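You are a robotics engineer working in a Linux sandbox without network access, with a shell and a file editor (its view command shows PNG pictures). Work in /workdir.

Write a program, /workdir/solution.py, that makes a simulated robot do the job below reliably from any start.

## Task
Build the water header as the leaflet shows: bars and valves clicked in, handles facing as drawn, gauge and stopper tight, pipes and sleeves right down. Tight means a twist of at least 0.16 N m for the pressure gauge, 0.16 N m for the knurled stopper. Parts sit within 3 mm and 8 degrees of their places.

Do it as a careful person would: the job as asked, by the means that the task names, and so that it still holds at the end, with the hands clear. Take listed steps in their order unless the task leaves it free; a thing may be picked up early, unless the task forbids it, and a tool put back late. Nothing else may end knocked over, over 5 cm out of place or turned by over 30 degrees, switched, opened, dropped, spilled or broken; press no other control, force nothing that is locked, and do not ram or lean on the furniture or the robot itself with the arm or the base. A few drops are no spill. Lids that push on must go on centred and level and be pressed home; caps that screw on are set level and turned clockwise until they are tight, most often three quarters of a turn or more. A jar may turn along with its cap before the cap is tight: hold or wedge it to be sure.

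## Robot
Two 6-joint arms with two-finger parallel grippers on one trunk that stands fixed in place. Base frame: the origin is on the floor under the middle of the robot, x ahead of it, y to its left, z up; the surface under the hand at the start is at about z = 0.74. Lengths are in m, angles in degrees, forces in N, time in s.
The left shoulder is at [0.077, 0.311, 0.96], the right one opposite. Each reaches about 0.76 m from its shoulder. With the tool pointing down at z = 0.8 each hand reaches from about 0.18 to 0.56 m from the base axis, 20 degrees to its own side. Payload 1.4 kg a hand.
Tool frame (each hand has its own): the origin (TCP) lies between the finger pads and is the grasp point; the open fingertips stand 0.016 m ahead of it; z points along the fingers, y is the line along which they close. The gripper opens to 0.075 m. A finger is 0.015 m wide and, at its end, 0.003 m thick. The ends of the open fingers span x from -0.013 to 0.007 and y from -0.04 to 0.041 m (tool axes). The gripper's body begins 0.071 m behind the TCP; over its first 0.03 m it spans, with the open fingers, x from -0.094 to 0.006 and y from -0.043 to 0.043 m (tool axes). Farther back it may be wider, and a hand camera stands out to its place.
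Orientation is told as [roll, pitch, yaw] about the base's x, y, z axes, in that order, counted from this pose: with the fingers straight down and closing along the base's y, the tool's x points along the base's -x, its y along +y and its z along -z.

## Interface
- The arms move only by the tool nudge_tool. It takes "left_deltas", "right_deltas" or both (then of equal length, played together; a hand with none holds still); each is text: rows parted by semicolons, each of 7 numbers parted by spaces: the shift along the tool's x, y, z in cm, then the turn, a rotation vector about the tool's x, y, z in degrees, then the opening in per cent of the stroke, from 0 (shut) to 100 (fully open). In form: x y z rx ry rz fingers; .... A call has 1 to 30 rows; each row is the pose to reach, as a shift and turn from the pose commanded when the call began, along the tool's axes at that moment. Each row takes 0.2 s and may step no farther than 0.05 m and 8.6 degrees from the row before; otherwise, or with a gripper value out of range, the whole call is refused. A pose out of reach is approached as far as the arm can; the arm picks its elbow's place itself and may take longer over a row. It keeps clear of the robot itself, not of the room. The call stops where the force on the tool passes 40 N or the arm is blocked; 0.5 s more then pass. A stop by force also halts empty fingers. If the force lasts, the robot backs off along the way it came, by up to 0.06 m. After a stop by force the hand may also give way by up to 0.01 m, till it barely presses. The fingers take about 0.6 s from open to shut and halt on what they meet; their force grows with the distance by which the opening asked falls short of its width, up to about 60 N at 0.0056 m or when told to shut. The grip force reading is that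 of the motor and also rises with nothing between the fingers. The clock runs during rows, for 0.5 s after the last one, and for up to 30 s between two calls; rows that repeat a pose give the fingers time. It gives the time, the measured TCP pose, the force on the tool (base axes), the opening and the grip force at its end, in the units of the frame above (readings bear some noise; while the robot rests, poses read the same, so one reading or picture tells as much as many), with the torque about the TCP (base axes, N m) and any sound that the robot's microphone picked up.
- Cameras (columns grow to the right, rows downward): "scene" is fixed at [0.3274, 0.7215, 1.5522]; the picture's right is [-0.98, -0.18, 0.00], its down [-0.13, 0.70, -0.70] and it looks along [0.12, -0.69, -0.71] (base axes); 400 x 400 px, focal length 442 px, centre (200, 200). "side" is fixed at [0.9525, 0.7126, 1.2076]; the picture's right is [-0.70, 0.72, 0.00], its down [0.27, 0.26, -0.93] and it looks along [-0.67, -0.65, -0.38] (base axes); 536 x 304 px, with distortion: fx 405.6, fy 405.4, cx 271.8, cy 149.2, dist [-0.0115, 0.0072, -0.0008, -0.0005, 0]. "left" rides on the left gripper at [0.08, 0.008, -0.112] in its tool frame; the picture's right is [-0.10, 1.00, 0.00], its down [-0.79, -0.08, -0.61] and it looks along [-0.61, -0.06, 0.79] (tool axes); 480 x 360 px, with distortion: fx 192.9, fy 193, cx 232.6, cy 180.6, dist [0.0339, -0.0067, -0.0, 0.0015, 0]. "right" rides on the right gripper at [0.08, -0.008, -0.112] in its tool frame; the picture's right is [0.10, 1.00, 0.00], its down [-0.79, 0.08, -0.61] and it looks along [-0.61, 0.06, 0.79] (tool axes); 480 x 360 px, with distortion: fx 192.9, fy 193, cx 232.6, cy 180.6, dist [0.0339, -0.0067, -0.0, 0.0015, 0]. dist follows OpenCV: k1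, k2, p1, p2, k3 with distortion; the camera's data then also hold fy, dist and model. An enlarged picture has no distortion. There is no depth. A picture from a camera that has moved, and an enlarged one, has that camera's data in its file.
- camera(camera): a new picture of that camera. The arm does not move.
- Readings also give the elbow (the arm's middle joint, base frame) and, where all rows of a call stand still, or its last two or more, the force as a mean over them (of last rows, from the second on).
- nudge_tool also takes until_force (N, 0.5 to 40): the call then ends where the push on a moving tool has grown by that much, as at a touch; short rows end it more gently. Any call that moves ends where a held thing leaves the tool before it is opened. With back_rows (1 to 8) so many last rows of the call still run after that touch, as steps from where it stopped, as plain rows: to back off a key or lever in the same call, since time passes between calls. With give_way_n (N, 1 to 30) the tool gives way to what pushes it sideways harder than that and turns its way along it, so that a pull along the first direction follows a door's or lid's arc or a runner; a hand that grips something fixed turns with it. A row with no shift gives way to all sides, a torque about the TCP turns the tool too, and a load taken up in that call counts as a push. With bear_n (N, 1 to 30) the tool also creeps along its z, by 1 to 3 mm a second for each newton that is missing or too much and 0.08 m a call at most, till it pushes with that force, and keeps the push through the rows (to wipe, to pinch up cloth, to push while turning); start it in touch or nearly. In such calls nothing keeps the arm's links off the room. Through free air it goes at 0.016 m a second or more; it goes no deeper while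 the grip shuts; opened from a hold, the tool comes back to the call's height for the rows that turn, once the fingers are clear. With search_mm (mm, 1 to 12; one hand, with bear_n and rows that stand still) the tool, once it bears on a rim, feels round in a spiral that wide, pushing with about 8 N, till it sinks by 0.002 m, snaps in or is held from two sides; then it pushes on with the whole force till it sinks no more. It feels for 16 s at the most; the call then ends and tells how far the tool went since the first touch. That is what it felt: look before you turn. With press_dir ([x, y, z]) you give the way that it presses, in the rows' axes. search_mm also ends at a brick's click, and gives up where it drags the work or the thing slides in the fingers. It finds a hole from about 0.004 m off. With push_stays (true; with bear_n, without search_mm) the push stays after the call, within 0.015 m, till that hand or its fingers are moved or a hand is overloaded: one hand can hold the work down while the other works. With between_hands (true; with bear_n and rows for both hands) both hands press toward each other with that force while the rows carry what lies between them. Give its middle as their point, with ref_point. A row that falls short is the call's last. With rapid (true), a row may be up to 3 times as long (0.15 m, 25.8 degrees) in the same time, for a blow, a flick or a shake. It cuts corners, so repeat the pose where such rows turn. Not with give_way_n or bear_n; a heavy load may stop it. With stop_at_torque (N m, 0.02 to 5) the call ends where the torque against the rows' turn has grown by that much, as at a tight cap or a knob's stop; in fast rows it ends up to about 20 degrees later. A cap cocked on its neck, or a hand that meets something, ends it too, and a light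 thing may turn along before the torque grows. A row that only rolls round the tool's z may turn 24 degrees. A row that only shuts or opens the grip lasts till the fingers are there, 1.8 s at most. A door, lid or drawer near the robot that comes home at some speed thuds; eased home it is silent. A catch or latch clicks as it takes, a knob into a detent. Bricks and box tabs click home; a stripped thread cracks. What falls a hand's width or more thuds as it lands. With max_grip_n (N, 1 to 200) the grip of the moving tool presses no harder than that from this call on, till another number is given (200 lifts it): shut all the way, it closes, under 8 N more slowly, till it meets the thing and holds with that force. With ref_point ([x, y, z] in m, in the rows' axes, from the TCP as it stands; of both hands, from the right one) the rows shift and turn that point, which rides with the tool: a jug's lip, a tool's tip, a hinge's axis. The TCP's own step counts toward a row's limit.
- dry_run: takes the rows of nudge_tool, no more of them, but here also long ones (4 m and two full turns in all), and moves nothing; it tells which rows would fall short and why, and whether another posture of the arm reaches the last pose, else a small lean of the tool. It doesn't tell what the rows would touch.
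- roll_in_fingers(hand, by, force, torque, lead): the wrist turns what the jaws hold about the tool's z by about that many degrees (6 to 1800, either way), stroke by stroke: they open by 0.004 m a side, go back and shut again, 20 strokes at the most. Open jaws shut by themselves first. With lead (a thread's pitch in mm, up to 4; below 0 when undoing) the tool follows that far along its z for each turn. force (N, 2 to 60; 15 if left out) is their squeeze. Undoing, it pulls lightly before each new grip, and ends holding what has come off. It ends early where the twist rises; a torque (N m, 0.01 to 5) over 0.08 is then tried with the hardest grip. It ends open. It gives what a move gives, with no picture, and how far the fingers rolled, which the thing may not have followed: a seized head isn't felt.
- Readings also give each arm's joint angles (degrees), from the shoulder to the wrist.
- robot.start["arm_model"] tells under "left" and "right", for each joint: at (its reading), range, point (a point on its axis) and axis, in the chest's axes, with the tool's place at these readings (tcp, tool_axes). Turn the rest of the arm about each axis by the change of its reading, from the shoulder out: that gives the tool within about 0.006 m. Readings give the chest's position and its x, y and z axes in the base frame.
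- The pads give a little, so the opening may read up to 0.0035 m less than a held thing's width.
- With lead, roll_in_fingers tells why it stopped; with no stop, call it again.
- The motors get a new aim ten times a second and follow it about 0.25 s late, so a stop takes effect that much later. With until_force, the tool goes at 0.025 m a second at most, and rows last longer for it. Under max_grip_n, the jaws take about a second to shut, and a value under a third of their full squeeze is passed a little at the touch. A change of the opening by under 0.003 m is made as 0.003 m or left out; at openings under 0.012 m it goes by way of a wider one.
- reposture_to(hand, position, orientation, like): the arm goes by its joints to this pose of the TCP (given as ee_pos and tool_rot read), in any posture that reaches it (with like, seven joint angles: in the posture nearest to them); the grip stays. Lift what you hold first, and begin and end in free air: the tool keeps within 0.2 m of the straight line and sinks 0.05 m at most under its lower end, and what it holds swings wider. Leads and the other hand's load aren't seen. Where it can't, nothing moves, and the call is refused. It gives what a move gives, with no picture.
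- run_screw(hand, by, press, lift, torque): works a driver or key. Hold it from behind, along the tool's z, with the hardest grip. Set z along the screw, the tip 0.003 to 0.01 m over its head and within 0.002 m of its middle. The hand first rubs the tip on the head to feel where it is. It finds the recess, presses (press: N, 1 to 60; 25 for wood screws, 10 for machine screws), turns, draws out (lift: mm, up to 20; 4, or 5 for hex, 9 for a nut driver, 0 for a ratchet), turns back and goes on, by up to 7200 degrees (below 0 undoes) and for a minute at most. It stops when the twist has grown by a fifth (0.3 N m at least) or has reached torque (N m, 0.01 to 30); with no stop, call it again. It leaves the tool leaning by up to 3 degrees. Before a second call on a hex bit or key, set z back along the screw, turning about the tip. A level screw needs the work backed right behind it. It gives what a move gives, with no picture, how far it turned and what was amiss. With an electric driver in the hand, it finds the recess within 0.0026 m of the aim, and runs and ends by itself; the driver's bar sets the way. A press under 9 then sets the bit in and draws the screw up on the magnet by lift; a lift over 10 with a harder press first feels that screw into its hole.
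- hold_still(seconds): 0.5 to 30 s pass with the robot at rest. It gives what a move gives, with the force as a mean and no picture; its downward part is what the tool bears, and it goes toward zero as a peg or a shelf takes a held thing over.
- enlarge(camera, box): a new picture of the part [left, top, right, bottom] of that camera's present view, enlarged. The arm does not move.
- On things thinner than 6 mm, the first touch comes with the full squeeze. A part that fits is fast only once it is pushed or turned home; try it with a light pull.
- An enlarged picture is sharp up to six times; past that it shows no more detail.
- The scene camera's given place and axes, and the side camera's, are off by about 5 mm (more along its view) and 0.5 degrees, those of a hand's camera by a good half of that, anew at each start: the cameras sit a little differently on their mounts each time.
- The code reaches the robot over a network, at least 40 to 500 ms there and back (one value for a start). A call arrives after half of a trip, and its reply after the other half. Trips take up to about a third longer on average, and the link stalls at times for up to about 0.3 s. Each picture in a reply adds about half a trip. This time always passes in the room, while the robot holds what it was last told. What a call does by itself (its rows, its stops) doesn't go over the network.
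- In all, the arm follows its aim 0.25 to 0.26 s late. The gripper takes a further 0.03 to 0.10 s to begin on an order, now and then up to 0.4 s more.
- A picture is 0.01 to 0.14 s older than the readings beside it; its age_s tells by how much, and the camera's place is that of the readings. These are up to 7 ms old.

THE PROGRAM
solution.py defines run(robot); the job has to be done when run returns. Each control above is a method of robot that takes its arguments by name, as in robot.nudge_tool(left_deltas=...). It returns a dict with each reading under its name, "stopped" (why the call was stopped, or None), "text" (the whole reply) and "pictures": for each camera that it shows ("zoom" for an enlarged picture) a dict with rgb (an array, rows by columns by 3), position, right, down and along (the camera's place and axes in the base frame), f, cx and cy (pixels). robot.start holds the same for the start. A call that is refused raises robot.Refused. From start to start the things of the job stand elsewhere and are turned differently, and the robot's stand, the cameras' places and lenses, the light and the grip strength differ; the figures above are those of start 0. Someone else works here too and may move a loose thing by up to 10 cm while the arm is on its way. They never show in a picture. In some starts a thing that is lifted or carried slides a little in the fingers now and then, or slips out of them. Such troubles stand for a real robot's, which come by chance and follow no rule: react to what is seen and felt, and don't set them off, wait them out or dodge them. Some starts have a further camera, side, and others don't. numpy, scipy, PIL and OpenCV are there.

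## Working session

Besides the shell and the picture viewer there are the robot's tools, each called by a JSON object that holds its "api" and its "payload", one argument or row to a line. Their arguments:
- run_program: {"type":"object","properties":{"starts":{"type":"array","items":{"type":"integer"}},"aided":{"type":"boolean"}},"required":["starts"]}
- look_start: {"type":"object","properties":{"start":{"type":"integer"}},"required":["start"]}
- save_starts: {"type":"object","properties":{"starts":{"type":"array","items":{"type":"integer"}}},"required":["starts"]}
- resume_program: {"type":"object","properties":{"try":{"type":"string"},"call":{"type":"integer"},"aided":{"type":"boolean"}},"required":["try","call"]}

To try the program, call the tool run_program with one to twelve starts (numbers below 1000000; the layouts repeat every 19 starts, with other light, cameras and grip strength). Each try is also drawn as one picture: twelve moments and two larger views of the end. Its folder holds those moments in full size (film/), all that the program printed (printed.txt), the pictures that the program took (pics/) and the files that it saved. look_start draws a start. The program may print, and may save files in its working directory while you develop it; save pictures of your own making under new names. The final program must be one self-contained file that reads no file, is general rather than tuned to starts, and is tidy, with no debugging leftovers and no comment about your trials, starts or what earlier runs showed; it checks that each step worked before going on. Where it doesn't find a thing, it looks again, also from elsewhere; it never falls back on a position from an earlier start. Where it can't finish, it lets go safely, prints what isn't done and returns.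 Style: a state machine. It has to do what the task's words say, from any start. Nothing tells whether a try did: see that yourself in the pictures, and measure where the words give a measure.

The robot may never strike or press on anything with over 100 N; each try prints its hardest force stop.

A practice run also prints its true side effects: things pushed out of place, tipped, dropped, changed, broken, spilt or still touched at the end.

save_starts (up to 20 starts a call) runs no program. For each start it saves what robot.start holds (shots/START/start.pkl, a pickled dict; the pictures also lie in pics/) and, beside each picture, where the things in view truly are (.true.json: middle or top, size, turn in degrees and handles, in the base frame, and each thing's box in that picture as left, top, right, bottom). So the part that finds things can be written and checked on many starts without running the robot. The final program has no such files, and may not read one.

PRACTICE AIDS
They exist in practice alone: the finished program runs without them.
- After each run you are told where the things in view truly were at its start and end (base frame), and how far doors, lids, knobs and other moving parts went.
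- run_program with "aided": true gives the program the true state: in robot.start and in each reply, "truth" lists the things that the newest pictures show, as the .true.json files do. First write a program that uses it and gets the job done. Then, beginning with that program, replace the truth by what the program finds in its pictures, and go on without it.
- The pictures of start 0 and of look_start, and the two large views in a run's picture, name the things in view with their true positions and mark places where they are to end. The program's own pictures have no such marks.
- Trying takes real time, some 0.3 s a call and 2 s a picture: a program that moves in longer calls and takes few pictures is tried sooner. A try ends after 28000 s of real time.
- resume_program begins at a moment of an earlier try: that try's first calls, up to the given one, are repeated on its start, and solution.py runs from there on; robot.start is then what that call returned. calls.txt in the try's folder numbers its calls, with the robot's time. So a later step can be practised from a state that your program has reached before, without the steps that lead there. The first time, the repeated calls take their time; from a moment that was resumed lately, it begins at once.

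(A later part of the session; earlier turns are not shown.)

```bash
cd /workdir && cat src/42_kinds* src/15_shapes*
```

```text
# ---------------------------------------------------------------- the parts and how they are held

LIFT, SAG = 40 * MM, 9 * MM
SPINS = spun(np.arange(24) * 15 * DEG)


@dataclass(frozen=True)
class Fitting:
    """How a part goes into its seat.

    depth: from the mouth to home; play: how far it may be off at the mouth;
    levers: how much its turns about x, y and z count toward that; pushes: the forces to try.
    """
    depth: float
    play: float
    levers: tuple
    pushes: tuple = ()
    threaded: bool = False


@dataclass
class Kind:
    """A kind of part.

    holds: the places to grip, as rows of y, z, width, opening and depth in the fingers (mm), and a cost;
    they are round, but those at z = 0 are the top and the bottom of a bar;
    lean: how far from upright it may be let go and still right itself.
    """
    shape: Shape
    count: int
    weight: float
    squeeze: float
    holds: tuple
    lean: float
    fitting: Fitting

    @cached_property
    def grips(self):
        """Tool frames in the part's frame that touch it with the pads alone, with their widths, openings and costs."""
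        tilts = np.arange(-180, 180, 5) if self.shape.round else np.r_[-120:20:10, 20:60:5, 60:121:10]
        spins, found = SPINS[:1] if self.shape.round else SPINS, []
        flats = pose(axes=turn(np.outer([-1, 1], np.pi / 2 * Y)))[:, None] @ SPINS[6::12]
        for y, z, width, opening, depth, cost in np.array(self.holds) * [MM, MM, MM, MM, MM, 1]:
            frames = leaning(0 * Z, 0.0, tilts * DEG) @ pose([4 * MM - depth / 4, 0, -depth])
            frames = shifted((spins if z else flats).reshape(-1, 1, 4, 4) @ frames, [0, y, z]).reshape(-1, 4, 4)
            shut, ajar, wide = np.hstack([self.leeways(batch, width, opening) for batch in batches(frames, 40)])
            costs = cost + 1.5 * np.clip(1 - np.minimum(ajar, wide) / (3.8 * MM), 0, 1) + 3 * np.clip(1 - shut / (2.5 * MM), 0, 1)
            keep = np.minimum(shut, wide) > 0
            found.append((frames[keep], np.full(keep.sum(), width), np.full(keep.sum(), opening), costs[keep]))
        return tuple(map(np.concatenate, zip(*found)))

    def leeways(self, grips, width, opening):
        """For each grip, how far the hand stays clear when shut (of all that is wider than the hold), ajar and open."""
        jaws = Scene([Body("", FINGERS[side], pose(side * width / 2 * Y)) for side in (-1, 1)] + [Body("", PALM, pose())])
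        points, own = carry(inverse(grips), self.shape.skin(2.5 * MM)), Scene([Body("", self.shape, pose())])
        gaps, wider = np.ones(points.shape[:2]), (abs(points[..., 1]) > width / 2 + 0.5 * MM) | (points[..., 2] < -0.04)
        gaps[wider] = jaws.distance(points[wider])
        return [gaps.min(1)] + [own.distance(carry(grips, hand_probes(gap)[:, :3])).min(1) for gap in (width + 8 * MM, opening)]

    def rough_grips(self, frame):
        """The same for a part that lies at a frame, with level jaws from any side; it may shift in them as they shut."""
        tools, found = leaning(0 * Z, *np.mgrid[0:360:15, 0:51:10].reshape(2, -1) * DEG), []
        for twin, hold, depth, aside in product(self.twins[::len(SPINS)], self.holds, (9, 12.5), (-2, 1, 4)):
            y, z, width = np.array(hold[:3]) * MM
            grips = pose(carry(twin, [0, y, z]), frame[:3, :3].T) @ tools @ pose(np.array([aside, 0, -depth]) * MM)
            ahead, across, along = np.moveaxis(carry(inverse(grips), self.shape.skin(2.5 * MM)), -1, 0)
            between = (along < 17 * MM) & (ahead < 8 * MM) & (ahead > 0.8 * along - 21 * MM)
            spans = 2 * (abs(across) * between).max(1)
            costs = 1 + 0.2 * abs(spans - width) / MM + 0.3 * abs(aside - 1) + 0.2 * (depth - 9)
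            rows = grips, np.minimum(spans, width), np.ceil(spans / (3 * MM) + 2.3) * 3 * MM, costs
            found.append([column[abs(spans - width) < 11 * MM] for column in rows])
        return tuple(map(np.concatenate, zip(*found)))

    @cached_property
    def twins(self):
        """The frames, told in the part's own, in which it fills the same room; upside down ones come last."""
        if self.shape.reversible:
            return np.concatenate([SPINS, turned(SPINS, np.pi * Y, self.shape.middle)])
        return SPINS if self.shape.round else SPINS[:1]


CLIP = Fitting(18.5 * MM, 0.8 * MM, (0.02, 0.012, 0.09), (14, 22, 28, 34, 40))
THREAD = Fitting(10 * MM, 0.5 * MM, (0.015, 0.015, 0.002), threaded=True)
PORT = Fitting(12.8 * MM, 0.5 * MM, (0.012, 0.012, 0.008), (10, 18, 24, 30, 36))
BARB = Fitting(19.8 * MM, 0.6 * MM, (0.012, 0.012, 0.002), (8, 14, 20))
SLIDE = Fitting(79.7 * MM, 0.28 * MM, (0.005, 0.005, 0.002))
COLD_HOLDS = ((-15, 25, 24.1, 40, 9, 0), (35, 25, 24.1, 40, 9, 0.7), (10, 0, 28, 44, 14, 0.5), (-45, 0, 28, 44, 9, 2))
HOT_HOLDS = ((10, 25, 24.1, 40, 9, 0), (60, 25, 24.1, 40, 9, 3), (-20, 0, 28, 44, 9, 0.5))
VALVE_HOLDS = ((0, 41, 23.8, 39, 3, 0), (0, 43, 23.8, 39, 9, 0.5), (0, 60, 11.2, 27, 9, 1.5), (0, 58, 11.2, 22, 12, 3),
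               (0, 5, 15.8, 29, 11.5, 2), (0, 45, 23.8, 35, 12, 3))
PIPE_HOLDS = ((0, 40, 15.8, 32, 0, 0), (0, 62, 15.8, 32, 3, 0.3), (0, 62, 15.8, 27, 12, 2.5))
GAUGE_HOLDS = ((0, 32, 47.1, 62, 4, 0), (0, 33, 47.1, 62, 9, 0.5), (0, 26, 47.1, 62, 9, 2))
STOPPER_HOLDS = ((0, 24, 29.2, 45, 6, 0), (0, 24, 29.2, 45, 10, 0.5), (0, 22.5, 29.2, 41, 12, 2.5),
                 (0, 17.5, 29.2, 43, 11, 2.5))
SLEEVE_HOLDS = ((0, 12, 19.1, 34, 10, 0), (0, 9, 19.1, 34, 11.5, 0.5), (0, 8, 19.1, 30, 12.5, 2.5))
KINDS = {"cold bar": Kind(BARS[BLUE], 1, 4.4, 200, COLD_HOLDS, 20 * DEG, CLIP),
         "hot bar": Kind(BARS[RED], 1, 3.5, 200, HOT_HOLDS, 20 * DEG, CLIP),
         "blue pipe": Kind(PIPES[BLUE], 3, 0.1, 40, PIPE_HOLDS, 0, BARB),
         "red pipe": Kind(PIPES[RED], 2, 0.1, 40, PIPE_HOLDS, 0, BARB),
         "blue valve": Kind(VALVES[BLUE], 3, 0.8, 200, VALVE_HOLDS, 0, PORT),
         "red valve": Kind(VALVES[RED], 2, 0.8, 200, VALVE_HOLDS, 0, PORT),
         "gauge": Kind(GAUGE, 1, 0.8, 45, GAUGE_HOLDS, 0, THREAD),
         "stopper": Kind(STOPPER, 1, 0.5, 45, STOPPER_HOLDS, 0, THREAD),
         "sleeve": Kind(SLEEVE, 5, 0.1, 25, SLEEVE_HOLDS, 22 * DEG, SLIDE)}


class Seat:
    """A place for a part, on the board or on the part in another seat; stage is its step in the leaflet.

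    fast: the part has clicked or is tight, or needs neither; done: nothing more is to be tried here.
    """

    PATIENCE = 3

    def __init__(self, name, stage, base, place):
        self.name, self.stage, self.base, self.place = name, stage, base, pose(np.array(place) * MM)
        self.fitting, self.failures, self.tried = KINDS[name].fitting, 0, False
        self.vacate()

    def vacate(self):
        self.part, self.done, self.retries = None, False, 0
        self.undo()

    def undo(self):
        self.fast = self.fitting in (BARB, SLIDE)

    @property
    def chain(self):
        """This seat and those that bear it, from the board up."""
        return (self.base.chain if isinstance(self.base, Seat) else []) + [self]

    @property
    def pivot(self):
        """The middle of the port in which a valve, with all that it carries, has a little play."""
        return carry(self.chain[1].home, 6 * MM * Z)

    @property
    def carrier(self):
        return self.base.part if isinstance(self.base, Seat) else self.base

    @property
    def ready(self):
        return not isinstance(self.base, Seat) or self.base.done

    @property
    def home(self):
        return self.carrier.frame @ self.place

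    def sunk(self, depth):
        """The frame of a part that has gone so far into the mouth."""
        return self.home @ pose((self.fitting.depth - depth) * Z)

    def target(self, part, depth):
        """Where a part should be when it is so far in; a round one may keep its spin."""
        return self.sunk(depth) @ spun(self.spin(part.frame) * part.shape.round)

    def depth(self, part):
        return -carry(inverse(self.sunk(0)), part.frame[:3, 3])[2]

    def aside(self, part):
        return norm(carry(inverse(self.home), part.frame[:3, 3])[:2])

    def spin(self, frame):
        """How far a frame is turned about the seat's axis."""
        axes = self.home[:3, :3].T @ frame[:3, :3]
        return np.arctan2(axes[1, 0] - axes[0, 1], axes[0, 0] + axes[1, 1])

    def entered(self, part):
        return self.depth(part) > 3 * MM and self.aside(part) < 2.5 * MM

    @property
    def filled(self):
        """Whether its part is seen to be right down, upright and facing as it should."""
        part = self.part
        return (self.entered(part) and self.depth(part) > self.fitting.depth - 1.6 * MM
                and angle_between(part.frame[:3, 2], Z) < 6.5 * DEG
                and (part.shape.round or abs(self.spin(part.frame)) < 5.5 * DEG))

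    @property
    def overhang(self):
        """How far the middle of a pipe stands aside of its valve's port."""
        return (self.part.middle - self.pivot) * [1, 1, 0] if self.fitting is BARB else np.zeros(3)

    @property
    def sound(self):
        return self.fast and self.filled and norm(self.overhang) < 2 * MM

    def judge(self):
        """Settles, after a look, whether there is more to do here; a part that is down isn't tried for ever."""
        if self.depth(self.part) < self.fitting.depth - 3 * MM:
            self.undo()
        self.failures, self.retries = self.failures + (not self.sound), self.retries + 1
        self.done = self.sound or (self.filled and self.retries >= self.PATIENCE)


def leaflet(board):
    """The seats in the order of the leaflet's steps; within a step the rear row comes first."""
    seats = []
    for colour, bar, plug, hue in ((RED, "hot bar", "stopper", "red"), (BLUE, "cold bar", "gauge", "blue")):
        clips = Seat(bar, 1, board, (BAR_ROW[colour], 0, BAR_SEAT[colour] + 13.5))
        seats += [clips, Seat(plug, 2, clips, (0, 30 - BAR_HALF[colour], 18))]
        for y in port_places(colour):
            port = Seat(hue + " valve", 3, clips, (0, y, 15))
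            barb = Seat(hue + " pipe", 4, port, (0, 0, 47.4))
            seats += [port, barb, Seat("sleeve", 5, barb, (0, 0, 0))]
    return sorted(seats, key=lambda seat: seat.stage)


@dataclass
class Move:
    """An arm takes a part, thought of as being at the frame start, by a grip, and brings it to the frame end.

    stand is the frame in which the part comes to rest on the bench; it is None if the move ends in the seat.
    cost is that of the part's whole way; risk is that of taking it.
    """
    cost: float
    risk: float
    rough: bool
    arm: Arm
    part: Body
    start: np.ndarray
    grip: np.ndarray
    width: float
    opening: float
    end: np.ndarray
    stand: np.ndarray


class Spot:
    """Frames at which a part may be taken or let go, and what that costs for each arm and grip."""

    def __init__(self, planner, frames, extra=0.0, stand=None, exact=False):
        self.planner, self.frames, self.extra, self.stand = planner, frames, extra, stand
        self.assess(exact)

    def assess(self, exact):
        self.exact, self.table = exact, self.planner.costs(self.frames, exact)
        self.giving = (self.table + np.reshape(self.extra, (-1, 1))).min(0)
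        self.taking = self.table[:len(self.planner.spins)].min(0)

    def frame(self, column):
        return self.frames[(self.table[:, column] + self.extra).argmin()]


class Planner:
    """Chooses the arms, the grips and the stopovers on the bench that take a part to its seat."""

    STOPOVER, ROUGH = 4.0, False

    def __init__(self, cell, part, shunned, without=()):
        self.cell, self.part, self.kind, self.shunned = cell, part, KINDS[part.name], shunned
        self.scene, self.turning = Scene([body for body in cell.things if body is not part and body not in without]), False
        self.grips, self.twins = self.kind.grips, self.kind.twins

    @property
    def spins(self):
        return self.twins[:len(SPINS)]

    def costs(self, frames, exact):
        """For each frame of the part, the cost of each arm's grips; unless exact, only the bench is in the way."""
        grips, _, openings, costs = self.grips
        table = np.full((len(frames), len(self.cell.arms), len(grips)), np.inf)
        for opening in np.unique(openings):
            rows, columns = np.nonzero((frames[:, 2, :3] @ grips[:, :3, 2].T < -0.25) & (openings == opening))
            tools, probes = frames[rows] @ grips[columns], hand_probes(opening)
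            above = np.concatenate([(ups @ probes[:, :3].T - probes[:, 3]).min(1) for ups in batches(tools[:, 2, :3], 1000)])
            above += tools[:, 2, 3] - BENCH_Z
            for i, arm in enumerate(self.cell.arms):
                some = np.nonzero(above > 0)[0]
                cost = self.grip_costs(arm, tools[some], above[some], opening if exact else None)
                table[rows[some], i, columns[some]] = cost + costs[columns[some]]
        return table.reshape(len(frames), -1)

    def grip_costs(self, arm, tools, room, opening):
        q = arm.model.joints(tools)
        free = slack(q)
        if opening:
            free = np.minimum(free, slack(arm.model.joints(shifted(tools, LIFT * Z))) + 2 * DEG)
            for frames in (tools, shifted(tools, LIFT / 2 * Z)):
                some = (free > 5 * DEG) & (room > 0)
                room[some] = np.minimum(room[some], clearances(arm, frames[some], opening, self.scene, None, SAG * self.turning))
        cost = (4 * np.clip(1 - room / (9 * MM), 0, 1) ** 2 + 4 * np.clip(1 - free / (25 * DEG), 0, 1) ** 2
                + (1 + tools[:, 2, 2]) + 0.3 * abs(q[:, 4:]).sum(1))
        for other, tool in self.shunned:
            if other is arm and len(tools):
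                gaps = difference(tools, tool)
                cost += 3 * (norm(gaps[:, :3]) < 0.03) * np.clip(1 - norm(gaps[:, 3:]) / (30 * DEG), 0, 1)
        return np.where((free > 5 * DEG) & (room > 0), cost, np.inf)

    def stations(self, posture, leans):
        """Free places on the bench before the board where the part can rest in a posture, and be let go with leans."""
        shape, twins, spots = self.kind.shape, self.spins, []
        axes = np.concatenate([pose(axes=posture) @ twins @ pose(axes=turn(lean * Y)) for lean in leans])
        axes = shifted(axes, np.outer(-carry(axes, shape.hull)[..., 2].min(1), Z))
        extra = np.repeat(1.0 * np.array(leans, bool), len(twins))
        for place in self.cell.front_places():
            for spin in SPINS[:1] if shape.round and posture[2, 2] > 0.9 else SPINS[::2]:
                frames = shifted(spin @ axes, place)
                points = carry(frames[0], shape.skin(8 * MM)) * [1, 1, 0] + (BENCH_Z + 0.02) * Z
                if within(points, self.cell.region()).all() and self.scene.distance(points).min() > 0.019:
                    spots.append(Spot(self, frames, extra, frames[0]))
        return spots

    def stopovers(self, frame):
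        """The stations for the part when upright, when it lies as it does at a frame, and on its side if that is upside down."""
        lean, postures = self.kind.lean, self.kind.shape.postures
        present = postures[(postures[:, 2] @ frame[2, :3]).argmax()]
        spots = self.stations(np.eye(3), (0, lean, -lean) if lean else (0,))
        for posture, limit in ((present, 0.9), (postures[1], -0.9)):
            if present[2, 2] < limit:
                spots += self.stations(posture, (0,))
        return spots

    def goal(self, seat, depth):
        """The spot at which the hand has the part so deep in its seat.

        It counts double, as the work is done there; a hand that leans far pushes poorly, and its camera is dazzled.
        """
        self.turning = seat.fitting.threaded
        spot = Spot(self, seat.sunk(depth) @ self.spins, exact=True)
        if self.turning:
            spot.table = np.mean([np.roll(spot.table, i, 0) for i in range(-1, 4)], 0)
        tilts = np.tile(angle_between(self.grips[0][:, :3, 2], -Z), len(self.cell.arms))
        weakness = 6 * np.maximum(tilts / (25 * DEG) - (1.4 if seat.fitting.pushes else 1.9), 0) ** 2
        spot.table, self.turning = 2 * spot.table + weakness, False
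        spot.giving = spot.table.min(0)
        return spot

    def start(self):
        return Spot(self, self.part.frame @ self.twins, exact=True)

    def move(self, seat):
        """The first move on the cheapest way to a seat, or to the bench if there is none; None if there is no way."""
        start = self.start()
        taking = start.giving
        ends = [] if seat is None else [self.goal(seat, 8 * MM if seat.fitting is SLIDE else seat.fitting.depth)]
        direct = min([(taking + end.giving).min() for end in ends], default=np.inf)
        spots = self.stopovers(self.part.frame) if direct > self.STOPOVER + 3 and np.isfinite(taking).any() else []
        while True:
            cost, column, way = self.cheapest(taking, spots, ends or spots)
            if not np.isfinite(cost):
                return None
            if all(spot.exact for spot in way):
                break
            for spot in way:
                if not spot.exact:
                    spot.assess(True)
        return self.made(cost, taking[column], column, start.frame(column), way[0])

    def made(self, cost, risk, column, start, spot):
        side, index = divmod(column, len(self.grips[0]))
        grip, width, opening, _ = (values[index] for values in self.grips)
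        return Move(cost, risk, self.ROUGH, self.cell.arms[side], self.part, start, grip, width, opening,
                    spot.frame(column), spot.stand)

    def regrip(self, seat):
        """A move that takes hold of a part that is in its seat but not home; None if there is none."""
        goal = self.goal(seat, seat.depth(self.part))
        column, twins, cost = goal.giving.argmin(), self.part.frame @ self.spins, goal.giving.min()
        start = twins[norm(difference(twins, goal.frame(column))[:, 3:]).argmin()]
        return self.made(cost, 0, column, start, goal) if np.isfinite(cost) else None

    def retreat(self, move):
        """A move that is under way, changed to end at a free place on the bench, or else where it began.

        The part is put down in a posture in which it rests if the hand can do that, and else as it hangs.
        """
        self.grips = tuple(np.array([value]) for value in (move.arm.grasp, move.width, move.opening, 0))
        column = self.cell.arms.index(move.arm)
        for spots in (self.stopovers(move.start), self.stations(move.part.frame[:3, :3], (0,))):
            for spot in sorted(spots, key=lambda spot: spot.giving[column])[:12]:
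                spot.assess(True)
                if spot.giving[column] < 9:
                    return replace(move, end=spot.frame(column), stand=spot.stand)
        return replace(move, end=move.start, stand=move.start)

    def cheapest(self, taking, spots, ends):
        """The cost, the first grip and the spots of the cheapest way with three stopovers at most."""
        if not ends:
            return np.inf, 0, []
        table = np.array([end.giving for end in ends])
        ahead, ways = table.min(0), [[ends[i]] for i in table.argmin(0)]
        takings, givings = np.array([spot.taking for spot in spots]), np.array([spot.giving for spot in spots])
        for _ in range(3 if spots else 0):
            onward = takings + ahead
            table = givings + onward.min(1)[:, None] + self.STOPOVER
            nexts, better = onward.argmin(1), table.min(0) < ahead
            ways = [[spots[i]] + ways[nexts[i]] if gain else way for i, gain, way in zip(table.argmin(0), better, ways)]
            ahead = np.minimum(ahead, table.min(0))
        column = (taking + ahead).argmin()
        return (taking + ahead)[column], column, ways[column]


class Fetcher(Planner):
    """Plans to take a part that is hemmed in by a rough grip, and to lay it down in the open."""

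    ROUGH = True

    def __init__(self, cell, part, shunned):
        super().__init__(cell, part, shunned)
        self.grips, self.twins = self.kind.rough_grips(part.frame), SPINS[:1]
        costs = self.costs(part.frame[None], True).reshape(len(cell.arms), -1).min(0)
        self.grips = tuple(values[np.argsort(costs)[:40]] for values in self.grips)

    def stopovers(self, frame):
        return self.stations(frame[:3, :3], (0,))
# ---------------------------------------------------------------- the things of the job (mm)

BAR_HALF = {BLUE: 110, RED: 85}
BAR_ROW = {BLUE: -40.5, RED: 51.3}
BAR_SEAT = {BLUE: 22, RED: 42}
HOLE_DEPTH = 12 * MM


def board_shape():
    solids = [box(WOOD, (-95, 94.6), (-149.9, 149.9), (0, 11.4))]
    solids += [rod(STEEL, 3.7, (11.4, 13.6), at=(x, y, 0), crisp=0.5) for x in (-83, 83) for y in (-138, 138)]
    for colour, half in BAR_HALF.items():
        x, seat = BAR_ROW[colour], BAR_SEAT[colour]
        for side, wall in ((1, 4), (-1, 18.2)):
            ys = (side * (half - 17), side * (half + 5))
            solids.append(box(colour, (x - 18.9, x + 18.9), ys, (11.4, seat - 0.5)))
            solids += [box(colour, (x + s * 15.3, x + s * 18.8), ys, (seat - 0.5, seat + 18.5)) for s in (-1, 1)]
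            solids.append(box(colour, (x - 15.3, x + 15.3), (side * (half + 1), ys[1]), (seat - 0.5, seat + wall)))
    return Shape(solids)


def port_places(colour):
    return np.arange(BAR_HALF[colour] - 25, 50 - BAR_HALF[colour], -50)


def bar_shape(colour):
    half = BAR_HALF[colour]
    return Shape([box(BRASS, (-13.2, 13.2), (0.7 - half, half - 0.7), (-13.1, 13.3)),
                  rod(BRASS, 9.1, (half, half + 10), Y), rod(colour, 11.4, (half + 10, half + 25), Y),
                  box(colour, (-14.3, 14.3), (-25, 25), (-8, 8), 0.5),
                  nut(STEEL, 22.1, (14.3, 28), 30 - half), nut(SHADE, 11.7, (28, 28.1), 30 - half)]
                 + [rod(BRASS, 12.05, (14.3, 27.8), at=(0, y, 0), bore=8.1) for y in port_places(colour)])


def valve_shape(colour):
    return Shape([rod(COPPER, 7.88, (0, 13.1)), nut(BRASS, 21.6, (13.1, 19.3)),
                  rod(BRASS, 12, (19.3, 42.8), crisp=0.6), rod(BRASS, 11.45, (42.8, 47.2)),
                  rod(BRASS, 5.6, (47.2, 65)), rod(BRASS, 4.5, (65, 67.2), crisp=0.5),
                  rod(STEEL, 4, (-18.8, -10), X, (0, 0, 31.7), crisp=0.5),
                  box(colour, (-23, -18.8), (-13.6, 13.6), (26.9, 36.5))])


BOARD = board_shape()
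BARS = {colour: bar_shape(colour) for colour in (RED, BLUE)}
VALVES = {colour: valve_shape(colour) for colour in (RED, BLUE)}
PIPES = {colour: Shape([rod(colour, 7.9, (0, 79.7), bore=5.9)]) for colour in (RED, BLUE)}
SLEEVE = Shape([rod(COPPER, 9.55, (0, 15.7), bore=8.7)])
STOPPER = Shape([rod(BRASS, 6.4, (0.4, 10.2)), rod(BRASS, 9.8, (10.2, 15.1)), rod(BRASS, 14.6, (15.1, 29.5))])
GAUGE = Shape([rod(BRASS, 6.4, (-0.8, 10.1)), rod(BRASS, 8.7, (10.1, 21), crisp=0.3), rod(DARK, 23.55, (21, 41.7)),
               rod(PALE, 21.4, (41.7, 41.9))])
PARTS_TRAY = Shape([box(WOOD, (-100, 110), (-125, 125), (0, 15.7))]
                   + [rod(SHADE, 8.55, (15.7, 15.8), at=(0, y, 0)) for y in range(-100, 101, 50)]
                   + [rod(SHADE, 7.25, (15.7, 15.8), at=(75, y, 0)) for y in (-50, 50)])
PIPE_TRAY = Shape([box(WOOD, (-105, 105), (-125, 125), (0, 15.7))])
FULL_PIPE_TRAY = Shape(PIPE_TRAY.solids + [rod(RED if y < 0 else BLUE, 7.9, (15.7, 95.7), at=(75, y, 0))
                                           for y in range(-100, 101, 50)])
LEAFLET = Shape([block(PAPER, [(x, y, z) for x, z in ((2, 5), (152, 264), (152, 5)) for y in (-210, 210)])])
UNKNOWN = Shape([box(ANY, (-35, 35), (-35, 35), (-15, 45), 0)])
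BENCH_TOP = Shape([box(BENCH, (0, 1100), (-700, 800), (-40, 0), 0)])
RACK = Shape([box(BLUE, (-70, 450), (-900, -580), (-200, 700), 0)])
BOARD_SPAN = np.array([[-0.11, -0.163], [0.11, 0.163]])
BENCH_SPAN = np.array([[-0.33, -0.58], [0.36, 0.58]])


def finger_shape(side):
    """One finger, with its pad in the plane y = 0 of the tool frame."""
    levels = ((15.7, 5.4, -6.5, 0, 2.8), (-8, 4.7, -25.8, 0.3, 7.4), (-39, 6.3, -57.4, 3.3, 18.4),
              (-54, 6.5, -94, 3.3, 23), (-68, 6.5, -94, 3.3, 23))
    return Shape([block(DARK, [(x, side * y, z) for z, front, back, inner, outer in levels[i:i + 2]
                               for x in (front, back) for y in (inner, outer)], float(i < 2)) for i in range(4)])


FINGERS = {side: finger_shape(side) for side in (-1, 1)}
PALM = Shape([box(DARK, (-94, 7), (-43, 43), (-86, -58), 0), rod(DARK, 31, (-195, -86), at=(-44, 0, 0), crisp=0)])
CAMERA_BOX = Shape([box(DARK, (-15, 98), (-20, 20), (-137, -119), 0)])
WRIST_MOTOR = Shape([rod(DARK, 34, (-98, 0), X, crisp=0), box(DARK, (-70, 35), (-35, 35), (-105, -25), 0)])
LINKS = [Shape([rod(PALE, 42, (-30, length + 30), crisp=0)]) for length in (264, 252)]
TRUNK = Shape([box(DARK, (-165, 165), (-420, 420), (775, 912), 0), rod(DARK, 55, (900, 1600), crisp=0)])
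```

```bash
cd /workdir && cat src/45_cell* src/25_col* && cat debug.py exp/r2.py exp/r3.py
```

```text
# ---------------------------------------------------------------- moving and looking

class Setback(Exception):
    """A step went wrong in a way that a new attempt may mend."""


class Cell:
    """The robot's two arms, and what is known of the things round them."""

    def __init__(self, robot):
        self.robot = robot
        self.arms = [Arm(hand, robot.start) for hand in HANDS]
        self.bench = Body("bench", BENCH_TOP, pose(BENCH_Z * Z))
        self.things = [self.bench, Body("trunk", TRUNK, pose())]
        self.stopped, self.text, self.clicks = None, "", 0

    @property
    def bodies(self):
        return self.things + [body for arm in self.arms for body in arm.bodies]

    def other(self, arm):
        return self.arms[arm is self.arms[0]]

    def obstacles(self, arm, without=(), with_other=True):
        bodies = [b for b in self.things if b is not arm.held and b not in without]
        return Scene(bodies + (self.other(arm).bodies if with_other else []))

    # ---- moving

    def call(self, control, **arguments):
        reply = getattr(self.robot, control)(**arguments)
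        for arm in self.arms:
            arm.read(reply)
        self.stopped, self.text = reply["stopped"], reply["text"]
        heard = " ".join(line for line in self.text.splitlines() if line.startswith("heard"))
        self.clicks += heard.count("snap") - heard.count("pop")

    def command(self, arm, poses, **options):
        """Plays commanded poses. After a stop the arms' aims aren't known."""
        if arm.astray:
            self.regain_aim(arm)
        poses = arm.paced(poses)
        for start in range(0, len(poses), 30):
            part = poses[start:start + 30]
            self.call("nudge_tool", **{arm.hand + "_deltas": arm.rows(part)}, **options)
            arm.sent = part[-1]
            if self.stopped or "out of reach" in self.text:
                self.stopped = self.stopped or "out of reach"
                for each in self.arms:
                    each.sent, each.astray = each.reading, True
                return

    def strive(self, arm, aims, **options):
        """Plays aims for the joints."""
        self.command(arm, tool_frame(arm.hand, np.clip(aims, LOWEST, HIGHEST)), **options)

    def follow(self, arm, path, free=True, **options):
        """Moves along a path of joint readings; free tells that nothing is touched at its end."""
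        aims, start = arm.aims(path), arm.q
        self.strive(arm, np.vstack([aims, aims[-1]]), **options)
        if free and not self.stopped:
            arm.learn_lag(aims[-1], start if len(path) < 4 else path[-4])

    def glide(self, arm, *frames, step=12 * MM, **options):
        """Moves the true hand in straight lines through frames, as far as they are within its reach."""
        path, last = [], arm.frame
        for frame in frames:
            gap = difference(frame, last)
            count = int(max(norm(gap[:3]), 0.2 * norm(gap[3:])) / step) + 1
            path.extend(blend(last, frame, np.arange(1, count + 1) / count))
            last = frame
        path = arm.model.joints(np.array(path))
        reach = np.argmin(np.r_[slack(path) > min(slack(arm.q), 0) - DEG, False])
        if reach:
            self.follow(arm, path[:reach], **options)

    def tap(self, arm, step):
        """Moves sticking joints by small steps: a short pulse breaks each one loose."""
        def pulse(angles):
            return TAP_GAIN * (np.maximum(angles, 0) / DEG) ** 0.75 * DEG

        way, start, rest = np.sign(step), arm.q, arm.rest()
        cells = (step > 0).astype(int), np.arange(6)
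        peak = rest + way * (arm.sticking[cells] + pulse(abs(step)))
        rows = [peak, rest + step]
        if step[0]:
            peak[0] = rest[0] + step[0] + way[0] * arm.sticking[cells][0]
            rows[1:1] = [np.r_[peak[0], rows[1][1:]]] * 2
        self.strive(arm, np.array(rows))
        gone = way * (arm.q - start)
        lack = 0.4 * (pulse(abs(step)) - pulse(gone)) + 0.05 * DEG * (gone < 0.3 * abs(step))
        arm.sticking[cells] += abs(way) * np.clip(lack, -0.25 * DEG, 0.25 * DEG)
        arm.sticking = np.clip(arm.sticking, 0.4 * STICKING, 1.5 * STICKING + 0.5 * DEG)
        slip = (arm.q - start) * (1 - abs(way)) * [0, 1, 1, 1, 0.5, 0.5]
        arm.lag -= np.clip(slip, -0.3 * DEG, 0.3 * DEG) * (abs(slip) > 0.15 * DEG)
        arm.lag = np.clip(arm.lag, np.outer([-1.8, 0.2], DRAG), np.outer([-0.2, 1.8], DRAG))

    def steer(self, arm, spot, target, weights, tolerance, sinking=False, taps=4):
        """Taps until a frame that rides on the tool is at a target, or will land on it; tells if it was so already."""
        slants = tolerance / weights[3:]
        for done in range(taps):
            error, slope, drop = arm.miss(spot, target, sinking)
            error[3:] -= np.clip(error[3:], -slants, slants)
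            if norm(error[:3]) > 18 * MM:
                break
            if sinking and not 0.45 * DEG < drop < 2.7 * DEG:
                self.swing(arm, drop - 1.2 * DEG)
            elif norm(error * weights) > tolerance * (0.8 if done else 1):
                self.tap(arm, arm.correction(error * weights, slope * weights, (0, 3, 4, 5) + (() if sinking else (1,))))
            else:
                return not done
        return False

    def swing(self, arm, angle):
        """Lowers or raises the hand by the shoulder alone, which leaves the other joints stuck where they are."""
        step = np.sign(angle) * np.eye(6)[1]
        if abs(angle) < 1.6 * DEG:
            self.tap(arm, abs(angle) * step)
        else:
            aim = arm.rest() + step * max(abs(angle) + DRAG[1], arm.sticking[int(angle > 0), 1] + 0.9 * DEG)
            self.strive(arm, np.array([aim, aim]))

    def shove(self, arm, frame, force, runway=None):
        """Aims the joints so far beyond a frame of the hand that its load is pushed down with a force for a moment.

        A little force aside is added where the soft wrist would else be bent too far.
        Along a runway, on which the load could slide, the aim stays a little behind.
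        """
        q = arm.model.joints(frame)
        levers = arm.levers(q, inverse(arm.grasp)[:3, 3])
        forces = np.vstack([share * circle(24) - Z for share in np.arange(0, 0.45, 0.05)])
        strains = force * forces @ levers.T / STIFFNESS
        if runway is not None:
            along = levers @ runway
            strains -= np.outer(strains @ along + 2 * MM, along / STIFFNESS / (along ** 2 / STIFFNESS).sum())
        strain = strains[(np.maximum(abs(strains[:, 3:]).max(1), 7 * DEG) + DEG * norm(forces[:, :2])).argmin()]
        rest = q + arm.lag.mean(0)
        peak = rest + strain + DRAG * np.clip(strain / (2 * DEG), -1, 1)
        self.strive(arm, np.array([(rest + peak) / 2, peak, peak, peak, rest]))

    def relax(self, arm):
        self.strive(arm, np.array([arm.rest()] * 2))

    def grip(self, arm, opening, force=200):
        arm.opening = opening
        self.command(arm, [arm.sent], max_grip_n=force)

    def regain_aim(self, arm):
        """Gives the arm an absolute aim where it stands."""
        aim, arm.astray = tool_frame(arm.hand, np.clip(arm.rest(), LOWEST, HIGHEST)), False
        euler = Rotation.from_matrix(aim[:3, :3] @ DOWN).as_euler("xyz", degrees=True)
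        with suppress(self.robot.Refused):
            self.call("reposture_to", hand=arm.hand, position=aim[:3, 3].tolist(), orientation=euler.tolist(),
                      like=arm.angles.tolist())
            arm.sent = aim

    def travel(self, arm, frame):
        """Moves the hand to a frame by a way that keeps clear of everything; the hold on a load is checked later."""
        goal = arm.model.joints(frame)
        for _ in range(2):
            path = Router(arm, self.obstacles(arm)).route(arm.q, goal) if slack(goal) > -DEG else None
            if path is None:
                raise Setback("no free way for the %s arm" % arm.hand)
            self.follow(arm, path)
            if "left the tool" not in self.text and self.stopped != "out of reach":
                break
        if self.stopped:
            raise Setback("the %s arm was stopped on its way" % arm.hand)

    def park(self, arm):
        side = np.sign(SHOULDER[arm.hand][1])
        frame = leaning(np.array([0.23, side * 0.42, 1.0]), side * 30 * DEG, 0.0)
        if norm(difference(frame, arm.frame)[:3]) > 0.04:
            self.travel(arm, frame)
            arm.astray = True

    def park_both(self):
        """Parks both arms; if the first is hemmed in, the second makes way."""
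        with suppress(Setback):
            self.park(self.arms[0])
        for arm in reversed(self.arms):
            self.park(arm)

    # ---- looking

    def viewpoints(self, arm, point, through, eyes, span, ghosts):
        """Frames of the hand whose camera sees a point from another side than some eyes, through nothing but some bodies."""
        count, scene, others = 5000, self.obstacles(arm), Scene(self.other(arm).bodies + list(ghosts))
        frames = leaning(0 * Z, RNG.uniform(-np.pi, np.pi, count), RNG.uniform(0, 88, count) * DEG)
        frames = frames @ pose(axes=turn(np.outer(RNG.normal(size=count) * 35 * DEG, Z)))
        rays = unit(np.c_[RNG.uniform(-0.35, -0.15, count), RNG.uniform(-0.3, 0.3, count), np.ones(count)])
        rays, ranges = (frames[:, :3, :3] @ rays[..., None])[..., 0], RNG.uniform(*span, count)
        frames = shifted(frames, point - rays * ranges[:, None] - carry(frames, arm.camera[:3, 3]))
        q = arm.model.joints(frames)
        costs = ranges / 0.15 + 0.3 * abs(q[:, 4:]).sum(1) + 5 * np.clip(rays[:, 2] + 0.38, 0, 1)
        for eye in eyes:
            costs += 3 / len(eyes) * (1 - abs(np.cross(rays, unit((point - eye) * [1, 1, 0]))[:, 2]))
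        order, screens = np.argsort(costs), Scene(self.obstacles(arm, through).bodies + list(ghosts))
        for some in np.array_split(order[slack(q[order]) > 8 * DEG], 6):
            some = some[clearances(arm, frames[some], STROKE, others, margin=0.03) > 0.029]
            for i in some[clearances(arm, frames[some], STROKE, scene) > 0.025]:
                eye = point - rays[i] * ranges[i]
                depths = screens.cast(eye, unit(point + 6 * MM * np.vstack([np.eye(3), -np.eye(3)]) - eye))[0]
                if (depths > ranges[i] - 0.02).sum() > 4:
                    yield frames[i]

    def picture(self, arm, box):
        if box is None:
            return self.robot.camera(camera=arm.hand)["pictures"][arm.hand]
        return self.robot.enlarge(camera=arm.hand, box=box)["pictures"]["zoom"]

    def snap(self, arm, box=None):
        picture = self.picture(arm, box)
        if arm.has_crept(picture):
            self.call("hold_still", seconds=0.5)
            picture = self.picture(arm, box)
        view = View(picture, arm.palm)
        if box is None:
            arm.lens = view
        view.arm, view.width, view.q = arm, arm.width, arm.q
        self.recall(view)
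        bodies = arm.bodies[:3] + ([arm.held] if arm.held else []) + self.other(arm).bodies
        view.hidden = view.mask([points for body in bodies for points in body.corners()], int(view.f / 45))
        return view

    @staticmethod
    def recall(view):
        """Thinks of an arm as standing where it stood for a view."""
        arm = view.arm
        arm.width = view.width
        arm.take(view.q)
        view.frame = arm.frame @ arm.camera
        view.adapt(arm.tint)

    def memory(self):
        """All that is known at present, for remember()."""
        return [(thing, dict(vars(thing))) for thing in self.bodies + self.arms + [arm.model for arm in self.arms]]

    @staticmethod
    def remember(memory):
        for thing, known in memory:
            vars(thing).update(known)

    def fit(self, views, searches=1, looseness=0.3):
        """Fits the hands and the things to views; if one of these suits poorly, the hands are sought farther afield."""
        before = self.memory()
        first = self.fit_once(views, searches, looseness).weakest
        if first < 0.45:
            after = self.memory()
            self.remember(before)
            if self.fit_once(views, 3, 3.0).weakest < max(first + 0.1, 0.42):
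                self.remember(after)
        self.aim_views(views)

    @staticmethod
    def aim_views(views):
        for view in views:
            view.frame = view.arm.frame @ view.arm.camera

    def fit_once(self, views, searches, looseness):
        before = [(arm.palm.middle, arm.frame) for arm in self.arms]
        for arm in self.arms:
            arm.model.loosen(looseness)
            arm.palm.cov = arm.model.doubt(arm.q)
        self.aim_views(views)
        fit = Fit(views, self.bodies, self.things).run(searches).commit()
        for arm, (middle, frame) in zip(self.arms, before):
            if arm.palm in fit.slots:
                if arm.held:
                    arm.hold(arm.held)
                arm.model.learn(arm.q, np.r_[arm.palm.middle - middle, difference(arm.frame, frame)[3:]], arm.palm.cov)
                arm.arrange(arm.model.frame(arm.q))
        return fit

    def zoom(self, arm, points):
        """An enlarged picture of some points, or a plain one if they aren't in view."""
        lens = copy(arm.lens)
        lens.frame = arm.frame @ arm.camera
        return self.snap(arm, lens.box_round(points))

    def look(self, arm, searches=1):
        view = self.snap(arm)
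        self.fit([view], searches)
        return view

    @staticmethod
    def fit_mount(hand, views):
        """Fits the camera's place on a hand to views of its fingers; gives how well they suit, and that place."""
        mount, supports = Body("camera", CAMERA_BOX, CAMERA[hand] @ pose(-CAMERA_BOX.middle), doubt(4, 5, 0.25, 0.25)), []
        for i, view in enumerate(2 * views):
            fingers = [Body("finger", FINGERS[side], pose(side * view.width / 2 * Y)) for side in (-1, 1)]
            view.mount, view.frame = mount, mount.frame @ pose(CAMERA_BOX.middle)
            Fit([view], fingers + [Body("palm", PALM, pose())]).run(0 if i else 3).commit()
            mount.cov = mount.cov * 1.5
            supports += [finger.support for finger in fingers]
        return np.mean(supports), view.frame

    def calibrate_camera(self, arm, views):
        """Finds where the camera sits on the hand, from views of the fingers at two openings."""
        fits = [self.fit_mount(arm.hand, order) for order in 2 * (views, views[::-1])]
        support, arm.camera = max(fits, key=lambda fit: fit[0])
        if support < 0.4:
            raise Setback("the %s camera doesn't show the fingers" % arm.hand)


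# ---------------------------------------------------------------- colours

COLOUR_LOW, COLOUR_STEP, COLOUR_CELLS = np.array([-1.0, -1.4, -2.4]), np.array([0.015, 0.025, 0.1]), (140, 100, 36)

# A material's colours lie along a line of (redness, blueness), told against the bench's own colour.
# Then come the line's width, the range of brightness and the softness of that range's ends.
COLOURS = ((BENCH, (-0.11, 0.17), (0.03, -0.03), 0.024, (-0.3, 0.25), 0.2),
           (BENCH, (0.00, 0.00), (0.13, -0.12), 0.033, (-0.75, -0.2), 0.2),
           (WOOD, (-0.15, 0.12), (-0.035, -0.05), 0.022, (0.05, 0.7), 0.2),
           (WOOD, (-0.04, -0.04), (0.07, -0.17), 0.025, (-0.7, -0.1), 0.25),
           (BRASS, (0.04, -0.33), (0.27, -1.15), 0.055, (-1.5, 0.3), 0.3),
           (BRASS, (-0.13, -0.16), (0.04, -0.5), 0.05, (0.0, 0.8), 0.2),
           (COPPER, (0.19, -0.15), (0.36, -0.33), 0.045, (-1.7, 0.3), 0.3),
           (COPPER, (0.36, -0.35), (0.58, -0.75), 0.06, (-2.0, 0.3), 0.3),
           (RED, (0.35, 0.08), (0.85, 0.02), 0.11, (-1.7, 0.3), 0.3),
           (BLUE, (-0.33, 0.52), (-0.75, 0.85), 0.085, (-1.7, 0.3), 0.3),
           (DARK, (-0.24, 0.32), (-0.12, 0.16), 0.045, (-2.5, -0.45), 0.2),
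           (DARK, (-0.12, 0.16), (0.03, -0.05), 0.045, (-2.5, -1.0), 0.2),
           (PALE, (-0.26, 0.34), (-0.18, 0.22), 0.035, (0.0, 1.2), 0.25),
           (PALE, (-0.18, 0.24), (-0.06, 0.09), 0.025, (-0.4, 0.3), 0.2),
           (STEEL, (-0.26, 0.36), (-0.16, 0.23), 0.05, (-1.0, 1.2), 0.3),
           (STEEL, (-0.16, 0.23), (-0.05, 0.06), 0.035, (-1.2, 0.8), 0.3),
           (PAPER, (-0.26, 0.36), (-0.09, 0.17), 0.035, (-0.7, 1.2), 0.25))


def likeness_table():
    """For each cell of colour, how well it suits each material, from 0 to 1."""
    cells = np.indices(COLOUR_CELLS).reshape(3, -1).T * COLOUR_STEP + COLOUR_LOW
    table = np.zeros((len(cells), ANY + 1), np.float32)
    for material, start, end, width, (low, high), softness in COLOURS:
        line, offset = np.subtract(end, start), cells[:, :2] - start
        aside = norm(offset - np.clip(offset @ line / (line @ line), 0, 1)[:, None] * line) / width
        beyond = (cells[:, 2] - np.clip(cells[:, 2], low, high)) / softness
        table[:, material] = np.maximum(table[:, material], (1 + (aside ** 2 + beyond ** 2) / 6) ** -3)
    table /= np.maximum(table.max(1, keepdims=True), 0.05)
    table[:, SHADE] = 1 / (1 + np.exp((cells[:, 2] + 0.4) / 0.12))
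    table[:, ANY] = 1
    return table


def vote_table():
    """For each cell of colour, how much it speaks for each material and against the bench, from -100 to 100."""
    ground = LIKENESS[:, [BENCH, WOOD]].max(1, keepdims=True)
    table = np.clip(1.3 * LIKENESS - 0.7 * ground - 0.3, -1, 1)
    table[:, ANY] = -0.7 * ground[:, 0]
    return (100 * table).astype(np.int8)


LIKENESS = likeness_table()
VOTES = vote_table()
# ---- development only
import pickle, time, os, traceback
np.set_printoptions(precision=2,suppress=True,linewidth=200)
class DBG: calls=0; t0=time.time(); fits=0; simt=0; pics=True; truth=None; file=None
def log(*a):
    if DBG.file is None: DBG.file=open('log.txt','a')
    print('[%d %.0fs r%.0f]'%(DBG.calls,DBG.simt,time.time()-DBG.t0),*a,file=DBG.file,flush=True)
def fmt(d): return '%s mm %s deg'%((d[:3]/MM).round(1),(d[3:]/DEG).round(1))
def desc(T):
    z=T[:3,2]; return 'at %s az %.0f tilt %.0f'%((T[:3,3]/MM).round(1),np.arctan2(z[1],z[0])/DEG,np.arccos(np.clip(-z[2],-1,1))/DEG)
class Proxy:
    def __init__(s,r): s.r=r; s.start=r.start; s.Refused=r.Refused; DBG.truth=r.start.get('truth'); s.last=r.start
    def __getattr__(s,n):
        f=getattr(s.r,n)
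        def g(**k):
            DBG.calls+=1
            r=f(**k); DBG.simt=r.get('time_s',DBG.simt)
            if 'truth' in r: DBG.truth=r['truth']
            if n not in('camera','enlarge'):
                s.last=r; h=k.get('hand') or ('left' if 'left_deltas' in k else 'right')
                extra=[l for l in r['text'].split('\n') if l and not l.startswith(('left_','right_','chest','time_s','truth','stops so far')) and 'joints allow' not in l]
                o={a:b for a,b in k.items() if 'deltas' not in a and a not in('position','orientation','hand','like')}
                if set(o)-{'max_grip_n'} or (extra and n!='reposture_to') or DBG.verbose: log('   call',n,h,o,'F',r[h+'_ft_force'],'w',r[h+'_gripper_width'],'|',' / '.join(extra)[:500])
            return r
        return g
DBG.verbose=False
def overlay(view,outline,k=1,text=''):
    im=cv2.resize(np.clip(view.rgb[...,::-1],0,255).astype('u1'),None,fx=k,fy=k,interpolation=cv2.INTER_CUBIC)
    for p,s in zip((outline.pixels+.5)*k-.5,getattr(outline,'share',np.ones(len(outline.points)))):
        cv2.circle(im,(int(p[0]*16),int(p[1]*16)),10,(0,255,0) if s>.4 else (255,0,255),-1,cv2.LINE_AA,4)
    cv2.putText(im,text,(3,12),0,.42,(255,255,0)); return im
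_fit=Cell.fit_once
def _dfit(self,views,*a,**k):
    T=[x.frame for x in self.arms]; t=time.time(); f=_fit(self,views,*a,**k); out=[]; retry=a[-1]==3.0
    for i,(view,o) in enumerate(zip(views,f.outlines)):
        if DBG.pics:
            os.makedirs('fit',exist_ok=True); cv2.imwrite('fit/%04d_%d%s.jpg'%(DBG.calls,i,'r'*retry),overlay(view,o,1,''))
        out.append('%.2f/%d'%((o.share*o.length).sum()/(o.length.sum()+1e-9),len(o.points)))
    if DBG.fitlog or retry: log('   refit %.2f>%.2f'%(DBG.weak,f.weakest) if retry else '   fit',*[x.hand[0]+' '+fmt(difference(x.frame,t0))+(' held %.2f'%x.held.support if x.held else '') for x,t0 in zip(self.arms,T) if x.palm in f.slots],'sup',*out,'%.1fs'%(time.time()-t))
    DBG.weak=f.weakest
    return f
Cell.fit_once=_dfit
def _named():
    out={}
    for n,v in list(globals().items()):
        if isinstance(v,(Shape,type,Fitting)) and not n.startswith('_'): out[n]=v
        elif isinstance(v,dict) and n.isupper(): out.update({(n,k):x for k,x in v.items() if isinstance(x,Shape) and not isinstance(k,Shape)})
        elif isinstance(v,list) and n.isupper(): out.update({(n,k):x for k,x in enumerate(v) if isinstance(x,Shape)})
    out.update({('State',s.name):s for s in State})
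    return out
def checkpoint(obj,name):
    ids={id(v):k for k,v in _named().items()}
    class P(pickle.Pickler):
        def reducer_override(s,o):
            if isinstance(o,View): return View.__new__,(View,),{k:v for k,v in o.__dict__.items() if k not in('rgb','hidden') or o in obj.views}
            return NotImplemented
        def persistent_id(s,o): return 'robot' if isinstance(o,Proxy) else ids.get(id(o))
    os.makedirs('ck',exist_ok=True)
    P(open('ck/%04d_%s.pkl'%(DBG.calls,name),'wb')).dump((obj,DBG.calls))
def restore(f,robot=None):
    names=_named()
    class U(pickle.Unpickler):
        def persistent_load(s,k): return robot if k=='robot' else names[k]
    obj,DBG.calls=U(open(f,'rb')).load()
    for s in obj.seats: vars(s).setdefault('retries',0)
    vars(obj).setdefault('reviews',0); vars(obj).setdefault('fetched',[])
    return obj
_strive=Cell.strive
def _dstrive(self,arm,aims,**k):
    q=arm.q; lag=arm.lag.copy(); dr=arm.droop(q); import sys; who=sys._getframe(1).f_code.co_name; _strive(self,arm,aims,**k)
    with open('trace.pkl','ab') as f: pickle.dump(dict(n=DBG.calls,who=who,hand=arm.hand,aims=np.array(aims),q0=q,q1=arm.q,lag=lag,stick=arm.sticking.copy(),droop=dr,F=arm.force,T=arm.torque,stop=self.stopped,held=arm.held and arm.held.name,text=[l for l in self.text.split('\n') if l and not l.startswith(('left_','right_','chest','truth','stops so far'))]),f)
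Cell.strive=_dstrive
_tap=Cell.tap
def _dtap(self,arm,step):
    q=arm.q; _tap(self,arm,step)
    if DBG.taps: log('     tap',step/DEG,'got',(arm.q-q)/DEG)
Cell.tap=_dtap
DBG.taps=False; DBG.fitlog=False; DBG.stop=None; DBG.resume=None; DBG.hook=None
def where(b): return '%s(%s t%.0f)'%(b.name,' '.join('%.0f'%x for x in b.middle/MM),angle_between(b.frame[:3,2],Z)/DEG)
def rel(seat,part):
    d=difference(inverse(seat.sunk(0))@part.frame,inverse(seat.sunk(0))@seat.target(part,0))
    return 'xy %.1f %.1f depth %.1f rot %.1f %.1f %.1f'%(d[0]/MM,d[1]/MM,-d[2]/MM,*d[3:]/DEG)
def wrap_(cls,name,after):
    f=getattr(cls,name)
    def g(self,*a,**k):
        r=f(self,*a,**k); after(self,r,*a,**k); return r
    setattr(cls,name,g)
_track=Hands.track
def _dtrack(self,arms,part,*rest):
    F=part.frame; G=part.holder is not None and [a for a in self.arms if a.held][0].grasp
    try: return _track(self,arms,part,*rest)
    finally:
        a=[a for a in self.arms if a.held is part]
        if len(arms)==1 or not getattr(self,'seat',None): log('  track',part.name,'sup %.2f seen %.0f'%(part.support,part.seen/MM),('in hand '+fmt(difference(inverse(a[0].grasp),inverse(self.move.grip)))) if a else fmt(difference(part.frame,F)))
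        else:
            land=''
            if a and self.seat.depth(part)<-.002: e=a[0].miss(inverse(a[0].grasp),self.seat.target(part,0),True)[0]; land='land %.2f %.2f'%(-e[0]/MM,-e[1]/MM)
            log('  watch sup %.2f/%.2f'%(part.support,self.seat.carrier.support),rel(self.seat,part),land)
Hands.track=_dtrack
wrap_(Arm,'read',lambda s,r,reply:setattr(s,'force',np.array(reply[s.hand+'_ft_force'])))
wrap_(Hands,'has_slid',lambda s,r,a,v:r and log('  SLID',a.held.name,fmt(difference(inverse(a.grasp),inverse(s.move.grip)))))
wrap_(Hands,'lane',lambda s,r,m,f:log('  lane',(r[0]/MM).round(0),'open %.0f'%(r[1]/MM)))
wrap_(Hands,'close_in',lambda s,r,m,f,b:log('  close_in',norm(difference(m.arm.frame,m.part.frame@m.grip)[:3])<.0045,fmt(difference(m.arm.frame,m.part.frame@m.grip))))
wrap_(Hands,'right_up',lambda s,r,a,seat:log('  right_up',(seat.overhang/MM)[:2]))
wrap_(Job,'on_review',lambda s,r:log('  review',' '.join('%s:%.1f/%.1f/%.2f'%(x.name[-5:],x.depth(x.part)/MM,norm(x.overhang)/MM,x.part.support) for x in s.seats if x.part),'DOUBT',[x.name for x in s.doubted]))
wrap_(Cell,'calibrate_camera',lambda s,r,a,v:log('  mount',a.hand,fmt(difference(inverse(CAMERA[a.hand])@a.camera,pose()))))
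wrap_(Cell,'grip',lambda s,r,a,o,*f:o==0 and s.state is State.PICK and log('  clasp width %.1f want %.1f'%(a.width/MM,s.move.width/MM)))
wrap_(Hands,'approach',lambda s,r,m:log('  approach off',fmt(difference(m.arm.frame,m.part.frame@m.grip)),'part moved',fmt(difference(m.part.frame,m.start))))
wrap_(Cell,'shove',lambda s,r,a,f,F,*x:log('  shove',F,'stop',s.stopped))
wrap_(Cell,'swing',lambda s,r,a,x:log('  swing %.1f'%(x/DEG),'F',a.force))
wrap_(Chart,'find_parts',lambda s,r,*a:log('  parts',' '.join(where(b)+'%.0f'%(100*b.quality) for b in s.loose),'MISSING',s.missing()))
wrap_(Hands,'stroke',lambda s,r,m,seat,a,b,q:log('  stroke %.0f deg grip %.0f twist %.2f'%((a-b)/DEG,q,r)))
wrap_(Hands,'examine',lambda s,r,seat:log('  examine',r,seat.name,'sup %.2f seen %.0f'%(seat.part.support,seat.part.seen/MM),rel(seat,seat.part),'filled',seat.filled,'over',(seat.overhang/MM)[:2]))
_nf=Job.note_failure
def _dnf(self):
    import sys; e=sys.exc_info()[1]; log('*** SETBACK',e if isinstance(e,Setback) else traceback.format_exc()); _nf(self)
Job.note_failure=_dnf
_step=Job.step
def _dstep(self):
    s=self.state
    if s.name in('SURVEY','CHOOSE','ENTER','FASTEN','CHECK','RECOVER','INSPECT','REVIEW','SET_DOWN'): checkpoint(self,s.name)
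    if s.name=='PICK':
        m=self.move; log('PICK',where(m.part),m.arm.hand,'cost %.1f w%.0f'%(m.cost,m.width/MM),desc(m.start@m.grip),'->',desc(m.end@m.grip),'rough' if m.rough else 'seat' if m.stand is None else 'bench','risk %.1f'%m.risk)
    elif s.name=='INSPECT': log('INSPECT',where(self.suspect),'q %.2f'%self.suspect.quality)
    else: log(s.name)
    _step(self)
Job.step=_dstep
def run(robot):
    robot=Proxy(robot)
    job=restore(DBG.resume,robot) if DBG.resume else Job(robot)
    try:
        if DBG.hook and DBG.hook(job): return
        while job.state is not State.DONE and not (DBG.stop and DBG.stop(job)): job.step()
        checkpoint(job,'END')
    except Exception: log(traceback.format_exc()); raise
    finally: log('END done',[s.name for s in job.seats if s.done].__len__(),'of 19')
DBG.stop=lambda j: j.setbacks>=8 or time.time()-DBG.t0>5000
DBG.resume='/workdir/runs/050_start73/ck/0442_SURVEY.pkl'
DBG.stop=lambda j: j.setbacks>=6 or all(s.done for s in j.seats if s.stage==2)
```

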